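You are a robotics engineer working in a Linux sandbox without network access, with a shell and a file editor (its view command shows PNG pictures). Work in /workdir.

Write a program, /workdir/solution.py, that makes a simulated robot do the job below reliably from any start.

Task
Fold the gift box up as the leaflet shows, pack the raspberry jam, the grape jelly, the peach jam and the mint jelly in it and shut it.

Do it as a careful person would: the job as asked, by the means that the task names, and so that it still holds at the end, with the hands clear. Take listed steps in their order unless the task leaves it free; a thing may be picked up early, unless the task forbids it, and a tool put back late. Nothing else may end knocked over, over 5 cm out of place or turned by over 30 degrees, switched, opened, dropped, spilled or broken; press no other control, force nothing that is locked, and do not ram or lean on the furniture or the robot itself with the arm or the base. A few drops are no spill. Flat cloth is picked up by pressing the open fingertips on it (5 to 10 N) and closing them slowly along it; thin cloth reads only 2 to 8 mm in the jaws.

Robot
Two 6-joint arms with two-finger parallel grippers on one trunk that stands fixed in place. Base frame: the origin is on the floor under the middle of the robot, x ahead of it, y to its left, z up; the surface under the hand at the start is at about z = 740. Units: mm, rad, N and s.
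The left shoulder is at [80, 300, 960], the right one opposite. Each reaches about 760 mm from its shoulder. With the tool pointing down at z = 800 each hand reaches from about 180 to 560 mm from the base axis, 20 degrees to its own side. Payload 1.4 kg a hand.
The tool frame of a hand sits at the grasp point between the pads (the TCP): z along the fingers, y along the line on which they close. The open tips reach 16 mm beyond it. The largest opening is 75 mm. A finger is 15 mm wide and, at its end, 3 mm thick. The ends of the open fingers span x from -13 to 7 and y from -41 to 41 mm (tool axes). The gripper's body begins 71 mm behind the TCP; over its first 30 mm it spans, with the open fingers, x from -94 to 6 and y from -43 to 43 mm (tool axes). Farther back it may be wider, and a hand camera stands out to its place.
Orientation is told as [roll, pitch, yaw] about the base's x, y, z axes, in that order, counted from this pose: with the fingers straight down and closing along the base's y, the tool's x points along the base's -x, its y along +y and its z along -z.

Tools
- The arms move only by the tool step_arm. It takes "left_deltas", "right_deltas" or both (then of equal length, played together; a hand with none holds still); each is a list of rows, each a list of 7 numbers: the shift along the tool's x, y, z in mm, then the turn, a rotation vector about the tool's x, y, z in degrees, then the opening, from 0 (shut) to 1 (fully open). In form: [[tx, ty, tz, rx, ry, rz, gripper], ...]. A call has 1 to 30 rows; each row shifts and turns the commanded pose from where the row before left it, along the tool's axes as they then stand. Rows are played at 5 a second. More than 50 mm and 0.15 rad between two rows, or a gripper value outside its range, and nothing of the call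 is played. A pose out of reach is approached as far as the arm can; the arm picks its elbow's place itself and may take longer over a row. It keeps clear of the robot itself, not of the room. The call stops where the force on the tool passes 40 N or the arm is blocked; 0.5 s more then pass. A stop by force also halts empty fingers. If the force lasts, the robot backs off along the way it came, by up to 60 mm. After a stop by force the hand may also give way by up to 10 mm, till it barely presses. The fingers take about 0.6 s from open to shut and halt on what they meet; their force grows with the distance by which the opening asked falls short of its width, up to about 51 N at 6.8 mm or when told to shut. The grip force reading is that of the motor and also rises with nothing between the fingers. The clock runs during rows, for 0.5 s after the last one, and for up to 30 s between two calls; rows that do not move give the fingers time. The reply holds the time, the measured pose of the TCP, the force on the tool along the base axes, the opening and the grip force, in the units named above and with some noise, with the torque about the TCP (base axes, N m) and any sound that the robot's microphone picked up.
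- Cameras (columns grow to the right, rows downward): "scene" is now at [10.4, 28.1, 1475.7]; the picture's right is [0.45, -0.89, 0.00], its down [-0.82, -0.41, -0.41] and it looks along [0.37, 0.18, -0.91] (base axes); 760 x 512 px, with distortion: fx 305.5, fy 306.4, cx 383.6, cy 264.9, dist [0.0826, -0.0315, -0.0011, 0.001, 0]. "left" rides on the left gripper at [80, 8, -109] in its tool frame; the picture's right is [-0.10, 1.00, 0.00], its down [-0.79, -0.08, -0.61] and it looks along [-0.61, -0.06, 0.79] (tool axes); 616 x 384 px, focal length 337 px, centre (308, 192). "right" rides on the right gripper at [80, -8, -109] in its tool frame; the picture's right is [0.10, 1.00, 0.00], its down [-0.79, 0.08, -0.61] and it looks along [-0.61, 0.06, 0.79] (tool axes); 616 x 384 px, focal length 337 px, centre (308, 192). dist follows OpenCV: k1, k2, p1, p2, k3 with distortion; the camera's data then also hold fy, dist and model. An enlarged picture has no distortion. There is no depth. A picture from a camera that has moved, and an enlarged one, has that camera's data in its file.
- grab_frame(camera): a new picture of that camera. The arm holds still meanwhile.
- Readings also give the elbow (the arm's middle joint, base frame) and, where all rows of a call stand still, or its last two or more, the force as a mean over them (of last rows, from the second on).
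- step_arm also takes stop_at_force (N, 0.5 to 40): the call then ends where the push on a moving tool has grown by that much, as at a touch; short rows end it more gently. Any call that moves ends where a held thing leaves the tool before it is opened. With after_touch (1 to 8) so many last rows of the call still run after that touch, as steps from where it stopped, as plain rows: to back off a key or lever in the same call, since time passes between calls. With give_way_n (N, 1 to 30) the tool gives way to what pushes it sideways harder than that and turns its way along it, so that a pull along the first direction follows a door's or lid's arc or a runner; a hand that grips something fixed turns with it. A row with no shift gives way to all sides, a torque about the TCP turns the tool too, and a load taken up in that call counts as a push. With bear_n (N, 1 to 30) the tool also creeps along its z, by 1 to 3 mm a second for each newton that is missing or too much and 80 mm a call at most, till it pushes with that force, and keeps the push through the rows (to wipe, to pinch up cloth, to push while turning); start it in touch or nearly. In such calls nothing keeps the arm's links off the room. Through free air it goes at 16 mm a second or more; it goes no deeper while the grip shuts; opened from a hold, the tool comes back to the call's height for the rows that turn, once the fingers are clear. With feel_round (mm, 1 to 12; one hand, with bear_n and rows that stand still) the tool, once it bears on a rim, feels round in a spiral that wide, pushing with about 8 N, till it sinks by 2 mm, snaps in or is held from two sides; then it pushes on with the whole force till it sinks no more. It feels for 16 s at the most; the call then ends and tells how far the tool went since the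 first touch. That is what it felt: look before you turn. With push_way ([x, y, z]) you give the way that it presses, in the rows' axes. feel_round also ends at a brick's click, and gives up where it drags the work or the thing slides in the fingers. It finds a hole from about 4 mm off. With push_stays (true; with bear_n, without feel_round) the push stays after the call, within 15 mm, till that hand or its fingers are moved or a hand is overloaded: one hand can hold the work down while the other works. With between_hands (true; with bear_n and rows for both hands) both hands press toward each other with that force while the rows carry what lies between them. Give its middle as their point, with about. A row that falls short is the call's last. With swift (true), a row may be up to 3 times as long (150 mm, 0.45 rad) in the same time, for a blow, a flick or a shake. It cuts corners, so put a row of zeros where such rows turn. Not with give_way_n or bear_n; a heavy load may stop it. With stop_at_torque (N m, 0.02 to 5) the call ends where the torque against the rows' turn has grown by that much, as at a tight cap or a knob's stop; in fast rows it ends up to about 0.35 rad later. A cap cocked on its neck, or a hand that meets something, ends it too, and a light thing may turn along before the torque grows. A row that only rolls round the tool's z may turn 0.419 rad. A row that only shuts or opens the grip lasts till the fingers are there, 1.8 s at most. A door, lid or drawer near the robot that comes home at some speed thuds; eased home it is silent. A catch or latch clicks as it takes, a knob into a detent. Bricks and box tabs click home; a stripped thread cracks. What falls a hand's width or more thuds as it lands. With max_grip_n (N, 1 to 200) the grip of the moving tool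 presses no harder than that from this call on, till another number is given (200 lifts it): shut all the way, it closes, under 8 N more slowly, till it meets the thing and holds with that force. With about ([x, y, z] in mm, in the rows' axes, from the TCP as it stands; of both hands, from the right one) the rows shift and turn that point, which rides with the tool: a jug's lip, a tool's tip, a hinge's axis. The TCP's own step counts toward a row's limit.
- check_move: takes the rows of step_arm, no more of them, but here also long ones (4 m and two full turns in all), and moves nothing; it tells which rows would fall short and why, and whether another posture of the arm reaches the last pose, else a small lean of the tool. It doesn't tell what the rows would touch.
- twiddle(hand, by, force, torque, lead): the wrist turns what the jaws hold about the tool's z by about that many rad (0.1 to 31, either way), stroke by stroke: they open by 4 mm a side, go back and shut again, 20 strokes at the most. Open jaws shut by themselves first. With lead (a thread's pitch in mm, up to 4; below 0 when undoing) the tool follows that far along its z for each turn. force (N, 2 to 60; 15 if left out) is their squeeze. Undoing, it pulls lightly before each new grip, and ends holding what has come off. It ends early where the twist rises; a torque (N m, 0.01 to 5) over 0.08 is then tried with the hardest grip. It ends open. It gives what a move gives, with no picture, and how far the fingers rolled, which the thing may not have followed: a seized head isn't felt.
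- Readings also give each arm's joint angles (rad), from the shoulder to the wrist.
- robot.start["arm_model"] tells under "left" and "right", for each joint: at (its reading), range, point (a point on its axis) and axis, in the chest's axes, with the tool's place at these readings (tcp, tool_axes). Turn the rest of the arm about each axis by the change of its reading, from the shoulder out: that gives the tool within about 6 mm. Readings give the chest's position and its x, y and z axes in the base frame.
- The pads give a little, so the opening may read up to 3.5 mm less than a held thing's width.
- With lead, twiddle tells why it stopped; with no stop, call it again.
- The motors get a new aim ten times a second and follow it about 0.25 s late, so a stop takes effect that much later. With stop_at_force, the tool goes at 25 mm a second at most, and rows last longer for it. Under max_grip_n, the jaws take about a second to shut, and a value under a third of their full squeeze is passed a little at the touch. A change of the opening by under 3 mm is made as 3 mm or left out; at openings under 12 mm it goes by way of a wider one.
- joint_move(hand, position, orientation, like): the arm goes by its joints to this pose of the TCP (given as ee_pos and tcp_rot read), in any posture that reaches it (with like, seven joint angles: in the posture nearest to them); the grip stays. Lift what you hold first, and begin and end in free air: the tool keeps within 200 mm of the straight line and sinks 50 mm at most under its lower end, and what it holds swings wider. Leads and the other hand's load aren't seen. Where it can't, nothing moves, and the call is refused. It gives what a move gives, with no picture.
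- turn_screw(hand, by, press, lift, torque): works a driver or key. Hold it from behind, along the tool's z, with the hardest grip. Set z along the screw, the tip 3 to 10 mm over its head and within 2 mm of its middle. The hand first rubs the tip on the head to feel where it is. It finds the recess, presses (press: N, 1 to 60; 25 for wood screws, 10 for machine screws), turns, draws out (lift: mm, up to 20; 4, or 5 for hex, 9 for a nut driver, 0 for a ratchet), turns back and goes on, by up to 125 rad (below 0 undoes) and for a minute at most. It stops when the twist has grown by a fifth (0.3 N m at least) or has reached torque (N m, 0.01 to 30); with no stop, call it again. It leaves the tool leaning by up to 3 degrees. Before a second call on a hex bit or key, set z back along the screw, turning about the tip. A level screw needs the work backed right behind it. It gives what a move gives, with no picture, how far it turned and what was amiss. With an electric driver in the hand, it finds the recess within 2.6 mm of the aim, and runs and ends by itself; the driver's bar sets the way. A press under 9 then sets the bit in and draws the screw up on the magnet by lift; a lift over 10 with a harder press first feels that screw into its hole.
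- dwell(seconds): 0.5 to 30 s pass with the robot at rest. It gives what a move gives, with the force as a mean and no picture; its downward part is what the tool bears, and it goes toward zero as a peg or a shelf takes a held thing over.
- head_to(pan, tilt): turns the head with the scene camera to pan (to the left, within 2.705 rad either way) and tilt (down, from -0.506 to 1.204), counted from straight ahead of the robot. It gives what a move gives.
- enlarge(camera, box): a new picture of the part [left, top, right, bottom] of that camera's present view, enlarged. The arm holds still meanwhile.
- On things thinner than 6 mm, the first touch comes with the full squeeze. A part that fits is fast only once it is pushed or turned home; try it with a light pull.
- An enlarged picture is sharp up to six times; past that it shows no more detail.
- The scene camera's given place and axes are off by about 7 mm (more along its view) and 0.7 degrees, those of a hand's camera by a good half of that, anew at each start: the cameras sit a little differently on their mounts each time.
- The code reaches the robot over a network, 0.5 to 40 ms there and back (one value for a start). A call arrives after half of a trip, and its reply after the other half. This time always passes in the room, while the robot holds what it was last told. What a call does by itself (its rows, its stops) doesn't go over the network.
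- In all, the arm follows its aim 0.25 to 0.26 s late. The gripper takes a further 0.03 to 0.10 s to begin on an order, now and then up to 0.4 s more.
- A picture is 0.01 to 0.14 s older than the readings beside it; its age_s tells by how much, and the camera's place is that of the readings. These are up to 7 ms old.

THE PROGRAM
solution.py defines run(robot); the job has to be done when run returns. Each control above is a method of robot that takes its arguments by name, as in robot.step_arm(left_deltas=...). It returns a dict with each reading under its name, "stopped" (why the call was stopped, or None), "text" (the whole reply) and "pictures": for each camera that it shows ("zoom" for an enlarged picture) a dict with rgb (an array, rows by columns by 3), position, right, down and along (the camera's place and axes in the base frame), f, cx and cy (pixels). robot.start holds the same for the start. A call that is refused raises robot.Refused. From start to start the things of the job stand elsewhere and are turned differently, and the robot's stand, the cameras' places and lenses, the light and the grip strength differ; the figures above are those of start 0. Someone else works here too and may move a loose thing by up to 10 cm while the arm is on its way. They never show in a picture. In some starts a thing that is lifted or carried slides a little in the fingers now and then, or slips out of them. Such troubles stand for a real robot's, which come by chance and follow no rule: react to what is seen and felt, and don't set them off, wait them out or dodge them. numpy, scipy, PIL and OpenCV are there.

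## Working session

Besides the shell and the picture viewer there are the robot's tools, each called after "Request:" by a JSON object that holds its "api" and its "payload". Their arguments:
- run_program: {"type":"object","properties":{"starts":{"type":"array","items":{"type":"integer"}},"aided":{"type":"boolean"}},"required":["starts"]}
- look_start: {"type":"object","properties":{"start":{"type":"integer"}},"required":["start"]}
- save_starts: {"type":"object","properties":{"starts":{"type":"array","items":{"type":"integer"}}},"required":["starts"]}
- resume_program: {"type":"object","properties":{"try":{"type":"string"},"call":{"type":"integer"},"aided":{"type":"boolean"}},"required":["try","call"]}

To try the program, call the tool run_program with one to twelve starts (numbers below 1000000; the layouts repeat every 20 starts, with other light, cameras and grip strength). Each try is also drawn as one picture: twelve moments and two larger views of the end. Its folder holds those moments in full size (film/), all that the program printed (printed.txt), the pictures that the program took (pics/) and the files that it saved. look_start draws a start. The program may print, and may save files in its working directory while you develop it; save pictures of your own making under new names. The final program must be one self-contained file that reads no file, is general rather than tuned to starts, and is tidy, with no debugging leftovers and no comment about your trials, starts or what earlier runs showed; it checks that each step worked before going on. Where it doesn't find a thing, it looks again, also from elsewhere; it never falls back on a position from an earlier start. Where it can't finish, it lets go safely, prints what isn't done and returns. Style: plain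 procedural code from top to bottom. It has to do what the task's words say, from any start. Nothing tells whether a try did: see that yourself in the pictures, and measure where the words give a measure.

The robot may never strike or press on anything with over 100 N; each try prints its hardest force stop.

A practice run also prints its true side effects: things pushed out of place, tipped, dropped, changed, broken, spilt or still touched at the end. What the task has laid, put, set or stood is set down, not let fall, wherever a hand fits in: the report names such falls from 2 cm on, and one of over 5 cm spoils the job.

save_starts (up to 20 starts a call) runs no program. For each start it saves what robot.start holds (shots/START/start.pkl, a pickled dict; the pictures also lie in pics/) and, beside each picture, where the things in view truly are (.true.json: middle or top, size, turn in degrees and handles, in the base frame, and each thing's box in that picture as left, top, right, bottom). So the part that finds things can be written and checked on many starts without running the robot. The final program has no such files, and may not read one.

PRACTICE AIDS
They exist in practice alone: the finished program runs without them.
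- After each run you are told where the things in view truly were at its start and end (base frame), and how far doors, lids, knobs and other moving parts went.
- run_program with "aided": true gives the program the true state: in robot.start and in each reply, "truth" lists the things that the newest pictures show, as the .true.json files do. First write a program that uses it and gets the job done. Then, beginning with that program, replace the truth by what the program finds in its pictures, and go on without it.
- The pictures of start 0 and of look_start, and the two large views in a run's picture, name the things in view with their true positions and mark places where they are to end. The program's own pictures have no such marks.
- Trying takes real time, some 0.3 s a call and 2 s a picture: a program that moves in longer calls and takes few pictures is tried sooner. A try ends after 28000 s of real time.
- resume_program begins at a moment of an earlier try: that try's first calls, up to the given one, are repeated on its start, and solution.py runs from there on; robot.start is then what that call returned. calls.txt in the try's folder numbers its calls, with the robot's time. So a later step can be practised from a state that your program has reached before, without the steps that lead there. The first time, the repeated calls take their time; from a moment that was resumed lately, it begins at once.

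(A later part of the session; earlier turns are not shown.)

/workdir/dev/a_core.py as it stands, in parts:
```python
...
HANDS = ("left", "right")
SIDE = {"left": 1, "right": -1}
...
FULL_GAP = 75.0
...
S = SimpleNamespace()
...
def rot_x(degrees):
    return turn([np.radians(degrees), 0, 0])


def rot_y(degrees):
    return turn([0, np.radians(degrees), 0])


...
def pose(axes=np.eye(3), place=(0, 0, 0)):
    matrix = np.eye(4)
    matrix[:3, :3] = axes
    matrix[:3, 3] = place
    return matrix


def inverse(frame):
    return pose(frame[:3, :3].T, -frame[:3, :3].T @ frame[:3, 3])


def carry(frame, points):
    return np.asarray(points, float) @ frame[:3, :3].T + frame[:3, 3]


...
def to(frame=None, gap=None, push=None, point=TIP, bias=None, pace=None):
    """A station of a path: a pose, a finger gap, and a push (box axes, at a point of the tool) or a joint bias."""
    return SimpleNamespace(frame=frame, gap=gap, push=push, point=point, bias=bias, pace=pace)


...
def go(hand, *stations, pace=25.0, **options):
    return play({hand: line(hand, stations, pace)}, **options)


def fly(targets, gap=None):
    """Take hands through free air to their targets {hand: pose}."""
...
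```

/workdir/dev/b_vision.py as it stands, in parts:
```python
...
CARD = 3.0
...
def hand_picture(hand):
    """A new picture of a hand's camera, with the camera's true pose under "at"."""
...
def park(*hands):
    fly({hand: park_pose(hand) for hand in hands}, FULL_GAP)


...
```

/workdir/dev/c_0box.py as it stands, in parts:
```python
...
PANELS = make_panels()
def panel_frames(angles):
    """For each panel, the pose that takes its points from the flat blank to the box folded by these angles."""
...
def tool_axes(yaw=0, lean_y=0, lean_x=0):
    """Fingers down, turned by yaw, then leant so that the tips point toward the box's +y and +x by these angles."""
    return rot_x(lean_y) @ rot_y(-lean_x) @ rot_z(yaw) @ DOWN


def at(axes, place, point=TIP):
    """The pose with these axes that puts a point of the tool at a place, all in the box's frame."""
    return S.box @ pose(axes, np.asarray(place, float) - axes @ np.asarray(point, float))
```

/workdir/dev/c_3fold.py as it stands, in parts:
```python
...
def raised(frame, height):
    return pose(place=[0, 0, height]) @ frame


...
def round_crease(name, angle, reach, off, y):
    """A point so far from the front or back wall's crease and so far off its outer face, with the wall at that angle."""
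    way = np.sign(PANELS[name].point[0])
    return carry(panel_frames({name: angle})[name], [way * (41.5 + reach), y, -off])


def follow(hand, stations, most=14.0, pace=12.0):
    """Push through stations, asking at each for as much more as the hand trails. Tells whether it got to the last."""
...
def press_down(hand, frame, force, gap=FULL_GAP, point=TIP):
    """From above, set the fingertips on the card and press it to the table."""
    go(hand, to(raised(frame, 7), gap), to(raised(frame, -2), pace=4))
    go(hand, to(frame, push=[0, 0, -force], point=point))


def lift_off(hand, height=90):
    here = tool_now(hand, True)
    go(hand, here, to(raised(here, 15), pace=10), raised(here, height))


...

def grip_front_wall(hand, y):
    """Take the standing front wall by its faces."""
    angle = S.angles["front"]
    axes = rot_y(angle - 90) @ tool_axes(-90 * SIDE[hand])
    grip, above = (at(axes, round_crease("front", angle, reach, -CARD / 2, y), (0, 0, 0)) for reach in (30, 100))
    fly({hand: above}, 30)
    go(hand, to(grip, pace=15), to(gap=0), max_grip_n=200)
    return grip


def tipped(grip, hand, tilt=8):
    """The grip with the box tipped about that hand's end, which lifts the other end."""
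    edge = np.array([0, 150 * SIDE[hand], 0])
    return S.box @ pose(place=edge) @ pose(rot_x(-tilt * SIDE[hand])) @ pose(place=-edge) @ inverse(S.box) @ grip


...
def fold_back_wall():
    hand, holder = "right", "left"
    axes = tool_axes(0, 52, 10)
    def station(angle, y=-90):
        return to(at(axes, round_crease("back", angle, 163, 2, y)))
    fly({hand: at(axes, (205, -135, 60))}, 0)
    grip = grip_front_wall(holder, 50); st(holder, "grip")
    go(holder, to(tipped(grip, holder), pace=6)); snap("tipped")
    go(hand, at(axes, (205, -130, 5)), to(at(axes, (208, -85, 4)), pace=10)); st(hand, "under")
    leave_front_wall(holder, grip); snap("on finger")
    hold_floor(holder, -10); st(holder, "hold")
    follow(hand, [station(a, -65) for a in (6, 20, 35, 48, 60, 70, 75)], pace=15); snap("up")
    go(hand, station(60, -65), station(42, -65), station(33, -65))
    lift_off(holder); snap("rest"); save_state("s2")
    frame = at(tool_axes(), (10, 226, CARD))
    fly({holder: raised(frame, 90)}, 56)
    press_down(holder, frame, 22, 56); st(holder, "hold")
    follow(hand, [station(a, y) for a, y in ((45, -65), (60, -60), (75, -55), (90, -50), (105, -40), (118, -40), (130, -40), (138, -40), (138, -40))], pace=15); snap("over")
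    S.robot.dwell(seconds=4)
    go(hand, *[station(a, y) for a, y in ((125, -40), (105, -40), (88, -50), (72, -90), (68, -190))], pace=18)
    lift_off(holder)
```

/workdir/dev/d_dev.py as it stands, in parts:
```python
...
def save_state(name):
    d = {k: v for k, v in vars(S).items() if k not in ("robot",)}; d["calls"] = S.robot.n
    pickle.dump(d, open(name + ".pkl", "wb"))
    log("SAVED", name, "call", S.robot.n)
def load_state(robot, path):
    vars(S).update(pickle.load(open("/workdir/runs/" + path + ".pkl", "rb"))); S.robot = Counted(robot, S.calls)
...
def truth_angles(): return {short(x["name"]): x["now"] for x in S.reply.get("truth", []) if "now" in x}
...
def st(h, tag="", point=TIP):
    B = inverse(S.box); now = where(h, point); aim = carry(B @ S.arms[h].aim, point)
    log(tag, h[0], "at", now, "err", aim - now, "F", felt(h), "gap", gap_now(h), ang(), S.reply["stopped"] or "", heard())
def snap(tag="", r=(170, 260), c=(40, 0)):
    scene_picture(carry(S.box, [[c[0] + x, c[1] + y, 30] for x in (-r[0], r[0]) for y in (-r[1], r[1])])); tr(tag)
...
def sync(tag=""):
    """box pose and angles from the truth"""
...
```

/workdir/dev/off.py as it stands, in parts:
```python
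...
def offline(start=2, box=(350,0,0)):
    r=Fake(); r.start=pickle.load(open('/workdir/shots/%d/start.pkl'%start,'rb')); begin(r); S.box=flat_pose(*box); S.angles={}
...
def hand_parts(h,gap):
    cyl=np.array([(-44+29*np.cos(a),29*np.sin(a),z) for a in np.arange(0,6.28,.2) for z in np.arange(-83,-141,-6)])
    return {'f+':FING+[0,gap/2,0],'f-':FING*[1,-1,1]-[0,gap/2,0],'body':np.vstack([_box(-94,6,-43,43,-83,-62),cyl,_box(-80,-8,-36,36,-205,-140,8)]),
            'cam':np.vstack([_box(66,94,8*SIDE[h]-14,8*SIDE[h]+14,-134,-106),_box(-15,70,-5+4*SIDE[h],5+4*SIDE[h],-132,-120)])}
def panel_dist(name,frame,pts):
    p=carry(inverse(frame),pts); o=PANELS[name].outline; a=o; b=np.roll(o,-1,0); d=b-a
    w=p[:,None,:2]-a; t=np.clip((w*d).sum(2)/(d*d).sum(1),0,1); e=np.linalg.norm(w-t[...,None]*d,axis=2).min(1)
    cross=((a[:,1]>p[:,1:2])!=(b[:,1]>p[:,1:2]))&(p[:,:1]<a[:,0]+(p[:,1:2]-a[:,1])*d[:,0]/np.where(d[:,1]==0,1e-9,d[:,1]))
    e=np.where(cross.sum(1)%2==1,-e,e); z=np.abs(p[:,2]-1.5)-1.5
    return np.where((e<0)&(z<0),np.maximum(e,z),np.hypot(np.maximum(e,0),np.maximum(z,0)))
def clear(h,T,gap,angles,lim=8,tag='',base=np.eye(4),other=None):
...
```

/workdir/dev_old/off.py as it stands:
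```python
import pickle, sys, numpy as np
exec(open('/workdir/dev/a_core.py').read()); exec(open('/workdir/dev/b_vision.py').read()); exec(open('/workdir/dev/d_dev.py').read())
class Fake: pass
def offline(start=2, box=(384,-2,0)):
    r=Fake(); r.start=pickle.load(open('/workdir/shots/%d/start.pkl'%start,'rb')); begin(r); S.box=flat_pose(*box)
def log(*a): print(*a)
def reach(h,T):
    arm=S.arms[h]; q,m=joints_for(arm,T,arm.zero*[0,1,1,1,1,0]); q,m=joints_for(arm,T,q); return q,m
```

View /tmp/a.png

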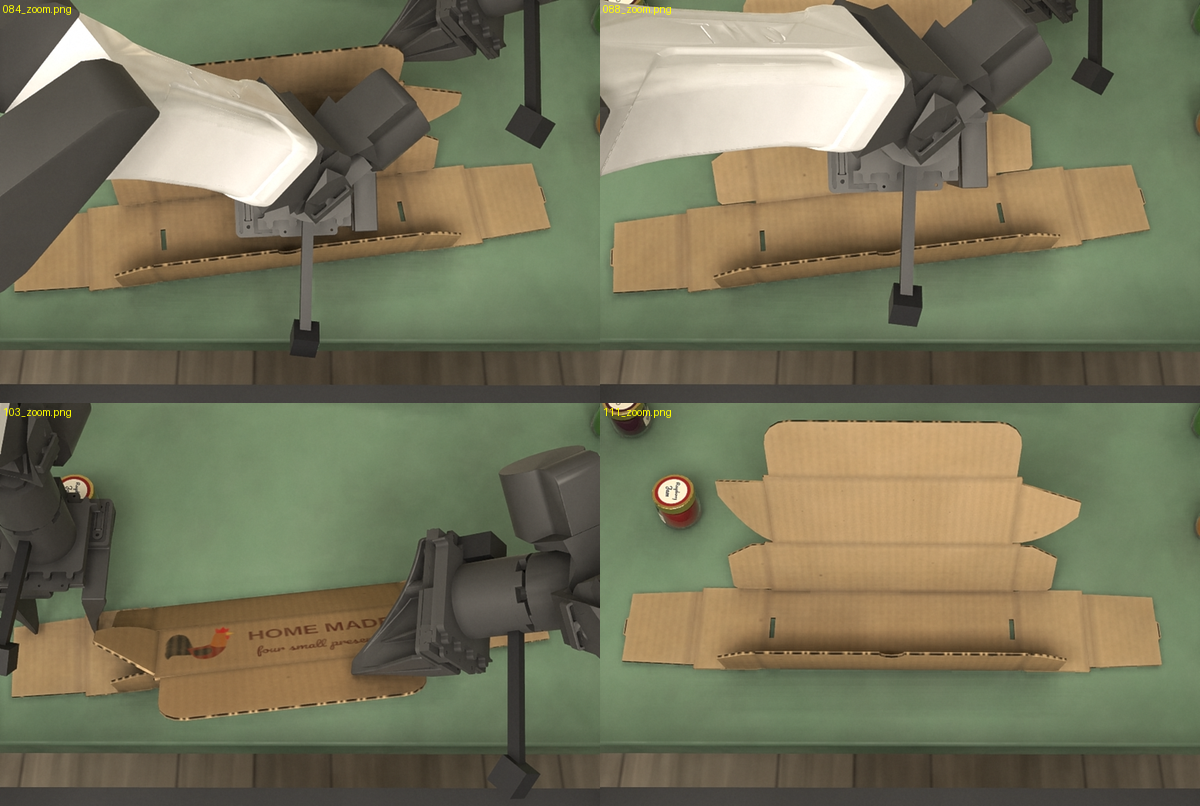

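```bash
cd /workdir && cat >> dev/off.py <<'EOF'
def pushed(h,T,gap,A,name,lo=0,hi=181):
    """angle to which the hand drives this crease (scan from above)"""
    B=inverse(S.box)@T; P=carry(B,np.vstack([v for k,v in hand_parts(h,gap).items() if k[0]=='f']))
    names=[n for n in PANELS if n==name or PANELS[n].parent==name and 'ear' not in n or name=='back' and n=='tuck' or name.endswith('outer') and n==name.replace('outer','inner')]
    for a in np.arange(hi,lo,-2):
        F=panel_frames({**A,name:a})
        if min(panel_dist(n,F[n],P).min() for n in names)<0.3: return a+1
    return lo
EOF
cat > /tmp/t.py <<'EOF'
exec(open('/workdir/dev/off.py').read())
offline(2,(339,0,0))
A={'front':81,'back':0}
for a,ly,y in ((3,52,-85),(12,68,-85),(22,80,-80),(35,82,-72),(50,82,-70),(62,80,-70),(74,75,-70),(90,62,-60),(105,52,-50),(120,50,-45),(138,50,-45)):
    T=at(tool_axes(0,ly,15),round_crease('back',a,165,2,y)); A['back']=pushed('right',T,0,A,'back',hi=a+30)
    clear('right',T,0,A,tag='push %d->%d'%(a,A['back']))
A['back']=75
def ear(h,wall,angle,reach,height,off):
    way=np.sign(PANELS[wall].point[0]); n=h+' '+wall+' ear'
    return carry(panel_frames({**A,n:angle})[n],[way*(41.5+height),SIDE[h]*(120+reach),-off])
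H=at(tool_axes(0,0,28),(5,0,3))
for wall,path in (('front',[(-15,40,10,28,35,6),(0,40,10,28,35,6),(30,40,10,28,35,6),(60,40,10,28,35,5),(90,40,10,28,38,2),(115,40,10,28,42,3),(140,40,10,28,45,5),(150,40,10,28,45,5)]),
                  ('back',[(-15,52,5,28,25,6),(0,52,5,28,25,6),(30,52,10,28,25,6),(60,50,25,28,28,4),(90,45,35,28,30,2),(115,42,35,28,35,2),(140,40,35,28,38,2),(150,40,35,28,38,2)])):
    n='right %s ear'%wall
    for a,ly,lx,r,hh,off in path:
        p=ear('right',wall,a,r,hh,off); T=at(tool_axes(0,ly,lx),p); A[n]=pushed('right',T,0,A,n,hi=min(a+50,175),lo=0)
        clear('right',T,0,A,tag='%s %d->%d %s'%(wall,a,A[n],p),other=('left',H,75),lim=6)
    A[n]=85
EOF
python3 /tmp/t.py
```

```text
push 3->14 r j4 0.73 w [ 505. -238.  931.] | f+/table 6, f+/tuck -1@z-24, f-/table 3
push 12->19 r j4 0.48 w [ 490. -263.  902.] | f+/tuck 1@z-16
push 22->27 r j4 0.34 w [ 467. -269.  871.] | f+/tuck -1@z-14, f-/tuck 6@z-16
push 35->42 r j4 0.34 w [ 447. -264.  890.] | f+/tuck -1@z-24, f-/tuck 7@z-26
push 50->57 r j4 0.35 w [ 418. -263.  922.] | f+/tuck -1@z-26, f-/tuck 5@z-26
push 62->69 r j4 0.38 w [ 391. -262.  952.] | f+/tuck -0@z-26, f-/tuck 4@z-26, body/RW 7
push 74->81 r j4 0.44 w [ 365. -259.  991.] | f+/tuck 1@z-30, f-/tuck 4@z-28
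push 90->95 r j4 0.65 w [ 330. -237. 1051.] | f+/tuck -1@z-38, f-/tuck -1@z-38
push 105->110 r j2 0.71 w [ 293. -214. 1077.] | f-/tuck 3@z-44
push 120->121 r j2 0.55 w [ 253. -209. 1065.] | f+/tuck -1@z16, f-/tuck -1@z12
push 138->139 r j2 0.35 w [ 213. -213. 1031.] | f+/tuck 0@z16, f-/tuck -1@z16
front -15->6 [ -61.3 -145.1   33.8] r j2 0.43 w [ 266. -269.  988.] | f+/RFE 0@z0, f-/RFE 0@z0, hands 91 wrists 268
front 0->15 [ -54.4 -148.    34.9] r j2 0.46 w [ 274. -271.  990.] | f+/RFE 0@z2, f-/RFE 2@z4, hands 92 wrists 271
front 30->35 [ -39.6 -148.    37.2] r j2 0.52 w [ 289. -271.  993.] | f+/RFE 1@z8, f-/RFE 3@z10, hands 90 wrists 271
front 60->59 [ -26.2 -139.6   39.4] r j2 0.58 w [ 301. -263.  994.] | f+/RFE 0@z16, f-/RFE 2@z16, hands 81 wrists 264
front 90->93 [ -19.8 -123.5   43.4] r j2 0.61 w [ 306. -249.  998.] | f+/RFE 0@z16, f-/RFE 2@z16, hands 64 wrists 249
front 115->120 [ -21.1 -112.2   47.3] r j2 0.61 w [ 303. -239. 1001.] | f+/RFE 0@z16, f-/RFE 2@z16, hands 53 wrists 237
front 140->144 [ -25.8 -102.7   49.5] r j2 0.60 w [ 297. -231. 1002.] | f+/RFE 1@z16, f-/RFE 2@z16, hands 43 wrists 227
front 150->154 [-29.2 -99.   49. ] r j2 0.59 w [ 293. -228. 1002.] | f+/RFE 1@z16, f-/RFE 1@z16, hands 39 wrists 223
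back -15->0 [  62.  -145.1   21.9] r j4 0.63 w [ 418. -291.  952.] | f+/RBE 1@z-6, f-/RBE 3@z-2, hands 106 wrists 327
back 0->7 [  55.2 -148.    23.7] r j4 0.63 w [ 412. -294.  954.] | f+/RBE 0@z0, f-/RBE 2@z2, hands 106 wrists 326
back 30->31 [  40.7 -148.    27.6] r j4 0.65 w [ 371. -296.  956.] | f+/RBE -0@z16, f-/RBE 1@z16, hands 102 wrists 316
back 60->65 [  28.  -138.8   34.1] r j2 0.49 w [ 285. -283.  951.] | f+/RBE 1@z16, f-/RBE 3@z16, hands 88 wrists 286
back 90->95 [  22.2 -123.5   37.7] r j2 0.32 w [ 239. -259.  950.] | f+/RBE 0@z16, f-/RBE 2@z16, hands 72 wrists 250
back 115->116 [  24.6 -111.3   42.3] r j2 0.35 w [ 243. -244.  961.] | f+/RBE 1@z16, f-/RBE 2@z16, hands 59 wrists 231
back 140->142 [  31.4 -100.8   43.6] r j2 0.40 w [ 251. -231.  967.] | f+/RBE 0@z16, f-/RBE 1@z16, hands 50 wrists 215
back 150->154 [ 34.9 -97.5  42.6] r j2 0.41 w [ 254. -228.  966.] | f+/RBE 1@z16, f+/RW 5@z-50, f-/RBE 1@z16, f-/RW 5@z-50, hands 48 wrists 212
```

```bash
cd /workdir && python3 - <<'EOF'
s=open('dev/c_3fold.py').read()
a=s.index('def grip_front_wall(')
s=s[:a]+'''def grip_front_wall(hand, y, lean=0):
    """Take the standing front wall by its faces."""
    angle = S.angles["front"]
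    axes = rot_y(angle - 90) @ tool_axes(-90 * SIDE[hand], -lean * SIDE[hand])
    grip = at(axes, round_crease("front", angle, 30, -CARD / 2, y), (0, 0, 0))
    fly({hand: grip @ pose(place=[0, 0, -75])}, 30)
    go(hand, to(grip, pace=15), to(gap=0), max_grip_n=200)
    return grip


def tipped(grip, hand, tilt=8):
    """The grip with the box tipped about that hand's end, which lifts the other end."""
    edge = np.array([0, 150 * SIDE[hand], 0])
    return S.box @ pose(place=edge) @ pose(rot_x(-tilt * SIDE[hand])) @ pose(place=-edge) @ inverse(S.box) @ grip


def leave_front_wall(hand, grip):
    go(hand, to(grip, pace=8), to(gap=30), grip @ pose(place=[0, 0, -70]))


def hold_floor(hand, y, x=5, force=18):
    frame = at(tool_axes(0, 0, 28), (x, y, CARD))
    fly({hand: at(tool_axes(0, 0, 28), (x - 10, y, 90))}, FULL_GAP)
    press_down(hand, frame, force)


def fold_back_wall():
    hand, holder = "right", "left"
    def station(angle, lean, y):
        return to(at(tool_axes(0, lean, 15), round_crease("back", angle, 165, 2, y)))
    axes = tool_axes(0, 52, 15)
    fly({hand: at(axes, (210, -135, 60))}, 0)
    grip = grip_front_wall(holder, 50); st(holder, "grip")
    go(holder, to(tipped(grip, holder), pace=6))
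    go(hand, at(axes, (210, -130, 5)), to(at(axes, (210, -82, 4)), pace=10)); st(hand, "under")
    leave_front_wall(holder, grip); snap("on finger")
    hold_floor(holder, -10); st(holder, "hold")
    arc = [(12, 68, -82), (22, 80, -80), (35, 82, -74), (50, 82, -72), (62, 80, -72), (70, 77, -72)]
    follow(hand, [station(*a) for a in arc], pace=15); snap("up")
    go(hand, station(50, 82, -72), station(30, 82, -72))
    lift_off(holder); sync("rest"); save_state("s2")
    frame = at(tool_axes(), (10, 234, CARD))
    fly({holder: raised(frame, 90)}, 40)
    press_down(holder, frame, 22, 40); st(holder, "hold")
    arc = [(45, 82, -72), (60, 80, -70), (74, 75, -70), (90, 62, -60), (105, 52, -50), (120, 50, -45), (132, 50, -45), (142, 50, -45), (142, 50, -45)]
    follow(hand, [station(*a) for a in arc], pace=15); snap("over")
    S.robot.dwell(seconds=4)
    go(hand, *[station(*a) for a in ((125, 50, -45), (105, 52, -50), (85, 60, -60), (64, 60, -80), (64, 60, -200))], pace=18)
    lift_off(holder)


# Ear angle, the hand's leans inward and toward the lid, and how far its tip stays off the ear.
EAR_PATHS = {"front": [(-25, 40, 10, 6), (0, 40, 10, 6), (30, 40, 10, 6), (60, 40, 10, 5), (90, 42, 10, 2), (115, 45, 10, 3),
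                       (135, 45, 10, 5), (150, 45, 10, 5), (150, 45, 10, 5)],
             "back": [(-25, 52, 5, 6), (0, 52, 5, 6), (30, 50, 10, 6), (60, 48, 25, 4), (90, 45, 35, 2), (115, 42, 35, 2),
                      (135, 40, 35, 2), (150, 40, 35, 2), (150, 40, 35, 2)]}


def ear_station(hand, wall, angle, lean_y, lean_x, off, reach=28, height=22):
    name, side = f"{hand} {wall} ear", SIDE[hand]
    flat = [np.sign(PANELS[wall].point[0]) * (41.5 + height), side * (120 + reach), -off]
    return to(at(tool_axes(0, -side * lean_y, lean_x), carry(panel_frames({**S.angles, name: angle})[name], flat)))


def fold_ear(hand, wall):
    path = EAR_PATHS[wall]
    outside = ear_station(hand, wall, *path[0], reach=60).frame
    fly({hand: pose(place=S.box[:3, :3] @ [0, 40 * SIDE[hand], 60]) @ outside}, 0)
    go(hand, outside, ear_station(hand, wall, *path[0]))
    follow(hand, [ear_station(hand, wall, *step) for step in path[1:]]); snap("ear")
    S.robot.dwell(seconds=3)
    go(hand, *[ear_station(hand, wall, *step) for step in path[6:2:-1]], ear_station(hand, wall, *path[3], reach=60), pace=15)
    go(hand, pose(place=S.box[:3, :3] @ [0, 50 * SIDE[hand], 50]) @ S.arms[hand].aim)
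EOF
cat > dev/x.py <<'EOF'
def run(robot):
    load_state(robot, "027_start2/s1"); S.angles["front"] = 81
    fold_back_wall(); park(*HANDS); sync("back"); save_state("s3")
    hand_picture("right"); 
    S.angles["back"] = truth_angles().get("back", 74)
    hold_floor("left", -15)
    for wall in ("front", "back"): fold_ear("right", wall); snap(wall)
    lift_off("left"); park(*HANDS); sync("ears"); save_state("s4")
EOF
python3 - <<'EOF'
exec(open('/workdir/dev/a_core.py').read())
EOF
python3 - <<'EOF'
import re
s=open('/workdir/dev/c_3fold.py').read(); print(len(s))
EOF
```

```text
7622  File "<stdin>", line 3
    s=s[:a]+'''def grip_front_wall(hand, y, lean=0):
            ^
SyntaxError: unterminated triple-quoted string literal (detected at line 75)
```

```bash
cd /workdir; ls; ls dev; wc -l dev/*.py; cat b.sh; cat l.sh; cat dev/a_core.py
```

```text
b.sh
dev
dev_old
l.sh
pics
runs
shots
solution.py
start0
a_core.py
b_vision.py
c_0box.py
c_3fold.py
calfit.py
calmodel.py
d_dev.py
geo.py
lib0.py
mont.py
off.py
rect.py
rect2.py
x.py
x_cal.py
x_front.py
x_hand.py
  330 dev/a_core.py
  270 dev/b_vision.py
   56 dev/c_0box.py
  166 dev/c_3fold.py
   63 dev/calfit.py
   35 dev/calmodel.py
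   57 dev/d_dev.py
   18 dev/geo.py
   61 dev/lib0.py
   10 dev/mont.py
   61 dev/off.py
   15 dev/rect.py
   25 dev/rect2.py
    8 dev/x.py
   34 dev/x_cal.py
   34 dev/x_front.py
   28 dev/x_hand.py
 1271 total
cd /workdir; cat dev/a_core.py dev/b_vision.py $(ls dev/c_*.py 2>/dev/null) dev/d_dev.py dev/${1:-x}.py > solution.py; python3 -c "import ast;ast.parse(open('solution.py').read())"; date
cd /workdir; d=$(ls -d runs/* | tail -1); date +%T; echo $d; cut -c1-${1:-230} $d/log.txt; tail -n 5 $d/printed.txt; tail -1 $d/calls.txt
"""Fold a roll-end gift box, pack four jars in it and shut it.

Frames: "room" is the base frame as the cameras see it; "box" has its origin on the table under the
middle of the box's floor, x toward the lid, y to the left and z up. Lengths are mm, angles degrees
unless they are joint angles or rotation vectors.
"""
from types import SimpleNamespace

import cv2
import numpy as np
from scipy.ndimage import map_coordinates
from scipy.optimize import least_squares
from scipy.spatial import cKDTree
from scipy.spatial.transform import Rotation

HANDS = ("left", "right")
SIDE = {"left": 1, "right": -1}
JOINTS = [0, 1, 3, 4, 5, 6]
TABLE = 740.0
DOWN = np.diag([-1.0, 1.0, -1.0])
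FULL_GAP = 75.0
TIP_Z = 16.0
TIP = (0.0, 0.0, TIP_Z)

S = SimpleNamespace()


class Trouble(Exception):
    """A step could not be done."""


# ---------------------------------------------------------------- geometry

def turn(vector):
    vector = np.asarray(vector, float)
    angle = np.linalg.norm(vector)
    if angle < 1e-12:
        return np.eye(3)
    x, y, z = vector / angle
    cross = np.array([[0, -z, y], [z, 0, -x], [-y, x, 0]])
    return np.eye(3) + np.sin(angle) * cross + (1 - np.cos(angle)) * (cross @ cross)


def rotvec(matrix):
    return Rotation.from_matrix(matrix).as_rotvec()


def rot_x(degrees):
    return turn([np.radians(degrees), 0, 0])


def rot_y(degrees):
    return turn([0, np.radians(degrees), 0])


def rot_z(degrees):
    return turn([0, 0, np.radians(degrees)])


def pose(axes=np.eye(3), place=(0, 0, 0)):
    matrix = np.eye(4)
    matrix[:3, :3] = axes
    matrix[:3, 3] = place
    return matrix


def inverse(frame):
    return pose(frame[:3, :3].T, -frame[:3, :3].T @ frame[:3, 3])


def carry(frame, points):
    return np.asarray(points, float) @ frame[:3, :3].T + frame[:3, 3]


def unit(vector):
    vector = np.asarray(vector, float)
    return vector / np.linalg.norm(vector, axis=-1, keepdims=True)


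def nearest_rotation(matrix):
    u, _, v = np.linalg.svd(matrix)
    return u @ v


def flat_pose(x, y, yaw):
    return pose(rot_z(yaw), [x, y, TABLE])


def yaw_of(frame):
    return np.degrees(np.arctan2(frame[1, 0], frame[0, 0]))


def between(first, second, share):
    axes = first[:3, :3] @ turn(share * rotvec(first[:3, :3].T @ second[:3, :3]))
    return pose(axes, first[:3, 3] + share * (second[:3, 3] - first[:3, 3]))


def apart(first, second):
    """Distance (mm) and turn (degrees) between two poses."""
    return (np.linalg.norm(second[:3, 3] - first[:3, 3]),
            np.degrees(np.linalg.norm(rotvec(first[:3, :3].T @ second[:3, :3]))))


# ---------------------------------------------------------------- arm model

# What an arm's calibration holds: joint offsets, sag per N m, shift and lean of its foot, and the
# turn and shift of its camera on the mount. First the usual value, then the usual spread.
OFFSET, SAG, FOOT, LEAN, EYE_TURN, EYE_SHIFT = (slice(0, 6), slice(6, 12), slice(12, 15), slice(15, 18),
                                                slice(18, 21), slice(21, 24))
USUAL = np.r_[np.zeros(6), 0, 0.04, 0.12, 0.45, 0.45, 0.3, np.zeros(12)]
SPREAD = np.r_[[3.0] * 6, 0.01, 0.05, 0.1, 0.15, 0.15, 0.15, [12.0] * 3, 0.4, 0.6, 0.4, [0.4] * 3, [4.0] * 3]
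STIFFNESS = np.array([250.0, 300.0, 300.0, 14.0, 14.0, 10.0])


def load_arm(start, hand):
    model = start["arm_model"][hand]
    chest = np.round(start["chest position"])
    return SimpleNamespace(
        zero=np.array(model["at"])[JOINTS], limits=np.array(model["range"])[JOINTS],
        points=np.array(model["point"])[JOINTS] + chest, axes=unit(np.array(model["axis"])[JOINTS]),
        tool=pose(nearest_rotation(np.array(model["tool_axes"]).T), np.array(model["tcp"]) + chest),
        fit=USUAL.copy(), eye=None, views=[], tips=None, aim=None, sent=None, joints=None, bias=None, gap=FULL_GAP)


def chain(arm, joints):
    """The tool's pose and each joint's point and axis by the maker's model."""
    axes, place, points, directions = np.eye(3), np.zeros(3), [], []
    for point, axis, angle in zip(arm.points, arm.axes, joints - arm.zero):
        points.append(axes @ point + place)
        directions.append(axes @ axis)
        step = turn(axis * angle)
        place = place + axes @ (point - step @ point)
        axes = axes @ step
    return pose(axes, place) @ arm.tool, np.array(points), np.array(directions)


def weight_torques(arm, joints):
    tool, points, axes = chain(arm, joints)
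    middles = np.array([points[0], (points[1] + points[2]) / 2, (points[2] + points[3]) / 2, points[4], points[5],
                        carry(tool, [-35, 0, -90])])
    weights = np.array([0, 1.3, 1.0, 0.45, 0.4, 0.7]) * 9.81e-3
    arms = (weights[None, :, None] * (middles[None] - points[:, None]) * np.triu(np.ones((6, 6)))[..., None]).sum(1)
    return axes[:, 1] * arms[:, 0] - axes[:, 0] * arms[:, 1]


def foot_pose(arm, fit):
    return pose(turn(np.radians(fit[LEAN])), arm.points[0] + fit[FOOT]) @ pose(place=-arm.points[0])


def joint_error(fit, torques):
    return np.radians(fit[OFFSET] + fit[SAG] * torques)


def true_pose(arm, joints, fit=None, torques=None):
    """Where the tool really is at these joint readings."""
    fit = arm.fit if fit is None else fit
    torques = weight_torques(arm, joints) if torques is None else torques
    return foot_pose(arm, fit) @ chain(arm, joints + joint_error(fit, torques))[0]


def solve(arm, target, joints, limits):
    """Joint angles that put the maker's model at the target, and what is left of the way there."""
    scale = np.array([1, 1, 1, 150, 150, 150.0])
    joints = joints.copy()
    for _ in range(40):
        tool, points, axes = chain(arm, joints)
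        miss = np.r_[target[:3, 3] - tool[:3, 3], rotvec(target[:3, :3] @ tool[:3, :3].T)] * scale
        if np.linalg.norm(miss) < 0.03:
            break
        jacobian = np.vstack([np.cross(axes, tool[:3, 3] - points).T, axes.T]) * scale[:, None]
        step = np.linalg.solve(jacobian.T @ jacobian + 4 * np.eye(6), jacobian.T @ miss)
        joints = np.clip(joints + step * min(1, 0.4 / np.abs(step).max()), limits[:, 0], limits[:, 1])
    return joints, np.linalg.norm(miss)


def joints_for(arm, target, near=None):
    """Joint readings at which the tool really is at the target, and by how much it misses."""
    near = arm.joints if near is None else near
    error = joint_error(arm.fit, weight_torques(arm, near))
    limits = arm.limits + error[:, None] + [0.02, -0.02]
    joints, miss = solve(arm, inverse(foot_pose(arm, arm.fit)) @ target, near + error, limits)
    return joints - joint_error(arm.fit, weight_torques(arm, joints - error)), miss


def read_pose(hand):
    axes = Rotation.from_euler("xyz", S.reply[hand + "_tcp_rot"]).as_matrix() @ DOWN
    return pose(axes, S.reply[hand + "_ee_pos"])


def read_joints(hand):
    arm = S.arms[hand]
    return solve(arm, read_pose(hand), np.array(S.reply[hand + "_joint angles"])[JOINTS], arm.limits + [-1, 1])[0]


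def load_torques(arm, joints, force, torque=(0, 0, 0), point=(0, 0, 0)):
    """Joint torques (N m) from a force at a point of the tool and a torque, both along the room's axes."""
    tool, points, axes = chain(arm, joints)
    return np.cross(axes, carry(tool, point) - points) @ force / 1000 + axes @ torque


def tool_now(hand, loaded=False):
    arm, joints = S.arms[hand], read_joints(hand)
    torques = weight_torques(arm, joints)
    if loaded:
        torques = torques + load_torques(arm, joints, S.reply[hand + "_force"], S.reply[hand + "_wrist_torque"])
    return true_pose(arm, joints, torques=torques)


def strain(hand, target, force, point=TIP):
    """How far to overshoot each joint so that the tool, held at the target by what it touches, pushes with that force."""
    arm = S.arms[hand]
    torques = load_torques(arm, joints_for(arm, target)[0], S.box[:3, :3] @ force, point=point)
    return torques * (1 / STIFFNESS + np.radians(arm.fit[SAG]))


def trail(hand):
    """How far each joint stays behind what it was told."""
    arm = S.arms[hand]
    return arm.joints + arm.bias - read_joints(hand)


def gap_now(hand):
    return S.reply[hand + "_finger_gap"]


def felt(hand):
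    """The force on the tool along the box's axes."""
    return S.box[:3, :3].T @ S.reply[hand + "_force"]


def where(hand, point=TIP):
    """Where a point of the tool is, in the box's frame."""
    return carry(inverse(S.box) @ tool_now(hand, True), point)


def take_stock(hand):
    """Start the commands afresh from where the hand stands."""
    arm = S.arms[hand]
    arm.joints, arm.bias, arm.sent, arm.aim = read_joints(hand), np.zeros(6), read_pose(hand), tool_now(hand)


# ---------------------------------------------------------------- motion

def play(paths, **options):
    """Play paths {hand: [(pose, gap, bias), ...]}, one entry a row. Returns why it stopped, or None."""
    length = max(len(path) for path in paths.values())
    for first in range(0, length, 30):
        rows = {}
        for hand, path in paths.items():
            arm = S.arms[hand]
            rows[hand + "_deltas"] = []
            for index in range(first, min(first + 30, length)):
                arm.aim, arm.gap, arm.bias = path[min(index, len(path) - 1)]
                arm.joints, miss = joints_for(arm, arm.aim)
                asked = np.clip(arm.joints + arm.bias, arm.limits[:, 0] + 0.01, arm.limits[:, 1] - 0.01)
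                if miss > 2 or np.abs(asked - arm.joints - arm.bias).max() > 0.01:
                    log("MISS", hand, index, miss, arm.joints, asked - arm.joints - arm.bias)
                step = inverse(arm.sent) @ chain(arm, asked)[0]
                shift, spin = step[:3, 3], rotvec(step[:3, :3])
                share = min(1, 49.5 / (np.linalg.norm(shift) + 1e-9), 0.149 / (np.linalg.norm(spin) + 1e-9))
                arm.sent = arm.sent @ pose(turn(share * spin), share * shift)
                row = [*(share * shift), *np.degrees(share * spin), np.clip(arm.gap / FULL_GAP, 0, 1)]
                rows[hand + "_deltas"].append([round(float(value), 4) for value in row])
        S.reply = S.robot.step_arm(**rows, **options)
        S.heard += S.reply["text"]
        if S.reply["stopped"]:
            for hand in paths:
                take_stock(hand)
            return S.reply["stopped"]
    return None


def to(frame=None, gap=None, push=None, point=TIP, bias=None, pace=None):
    """A station of a path: a pose, a finger gap, and a push (box axes, at a point of the tool) or a joint bias."""
    return SimpleNamespace(frame=frame, gap=gap, push=push, point=point, bias=bias, pace=pace)


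def line(hand, stations, pace=25.0, spin=7.0):
    """Rows along straight lines through stations or bare poses."""
    arm = S.arms[hand]
    here, gap, bias, rows = arm.aim, arm.gap, arm.bias, []
    for station in stations:
        station = to(station) if isinstance(station, np.ndarray) else station
        there = here if station.frame is None else station.frame
        new_gap = gap if station.gap is None else station.gap
        new_bias = np.zeros(6) if station.bias is None else station.bias
        if station.push is not None:
            new_bias = new_bias + strain(hand, there, station.push, station.point)
        distance, angle = apart(here, there)
        count = int(np.ceil(max(distance / (station.pace or pace), angle / spin, abs(new_gap - gap) / 25,
                                np.abs(new_bias - bias).max() / 0.05, 1)))
        for share in np.arange(1, count + 1) / count:
            rows.append((between(here, there, share), gap + share * (new_gap - gap), bias + share * (new_bias - bias)))
        here, gap, bias = there, new_gap, new_bias
    return rows


def swing(hand, target, gap=None):
    """Rows that take the hand through free air, turning as its joints allow and never sinking on the way."""
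    arm = S.arms[hand]
    gap = arm.gap if gap is None else gap
    end, _ = joints_for(arm, target, arm.zero * [0, 1, 1, 1, 1, 0])
    fine = []
    for share in np.linspace(0, 1, 13):
        frame = true_pose(arm, arm.joints + share * (end - arm.joints))
        fine.append((pose(frame[:3, :3], arm.aim[:3, 3] + share * (target[:3, 3] - arm.aim[:3, 3]))))
    lengths = np.r_[0, np.cumsum([max(np.divide(apart(a, b), (42, 7.5))) for a, b in zip(fine, fine[1:])])]
    marks = np.interp(np.linspace(0, lengths[-1], int(lengths[-1]) + 2)[1:], lengths + np.arange(13) * 1e-9, np.arange(13))
    frames = [between(fine[min(int(m), 11)], fine[min(int(m), 11) + 1], m - min(int(m), 11)) for m in marks]
    return [(frame, gap, np.zeros(6)) for frame in frames[:-1] + [target]]


def go(hand, *stations, pace=25.0, **options):
    return play({hand: line(hand, stations, pace)}, **options)


def fly(targets, gap=None):
    """Take hands through free air to their targets {hand: pose}."""
    play({hand: swing(hand, target, gap) for hand, target in targets.items()})
    for hand in targets:
        if apart(S.arms[hand].sent, read_pose(hand))[0] > 4:
            take_stock(hand)
            go(hand, targets[hand])


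def begin(robot):
    S.robot, S.reply, S.heard = robot, robot.start, ""
    S.arms = {hand: load_arm(robot.start, hand) for hand in HANDS}
    for hand in HANDS:
        take_stock(hand)
```

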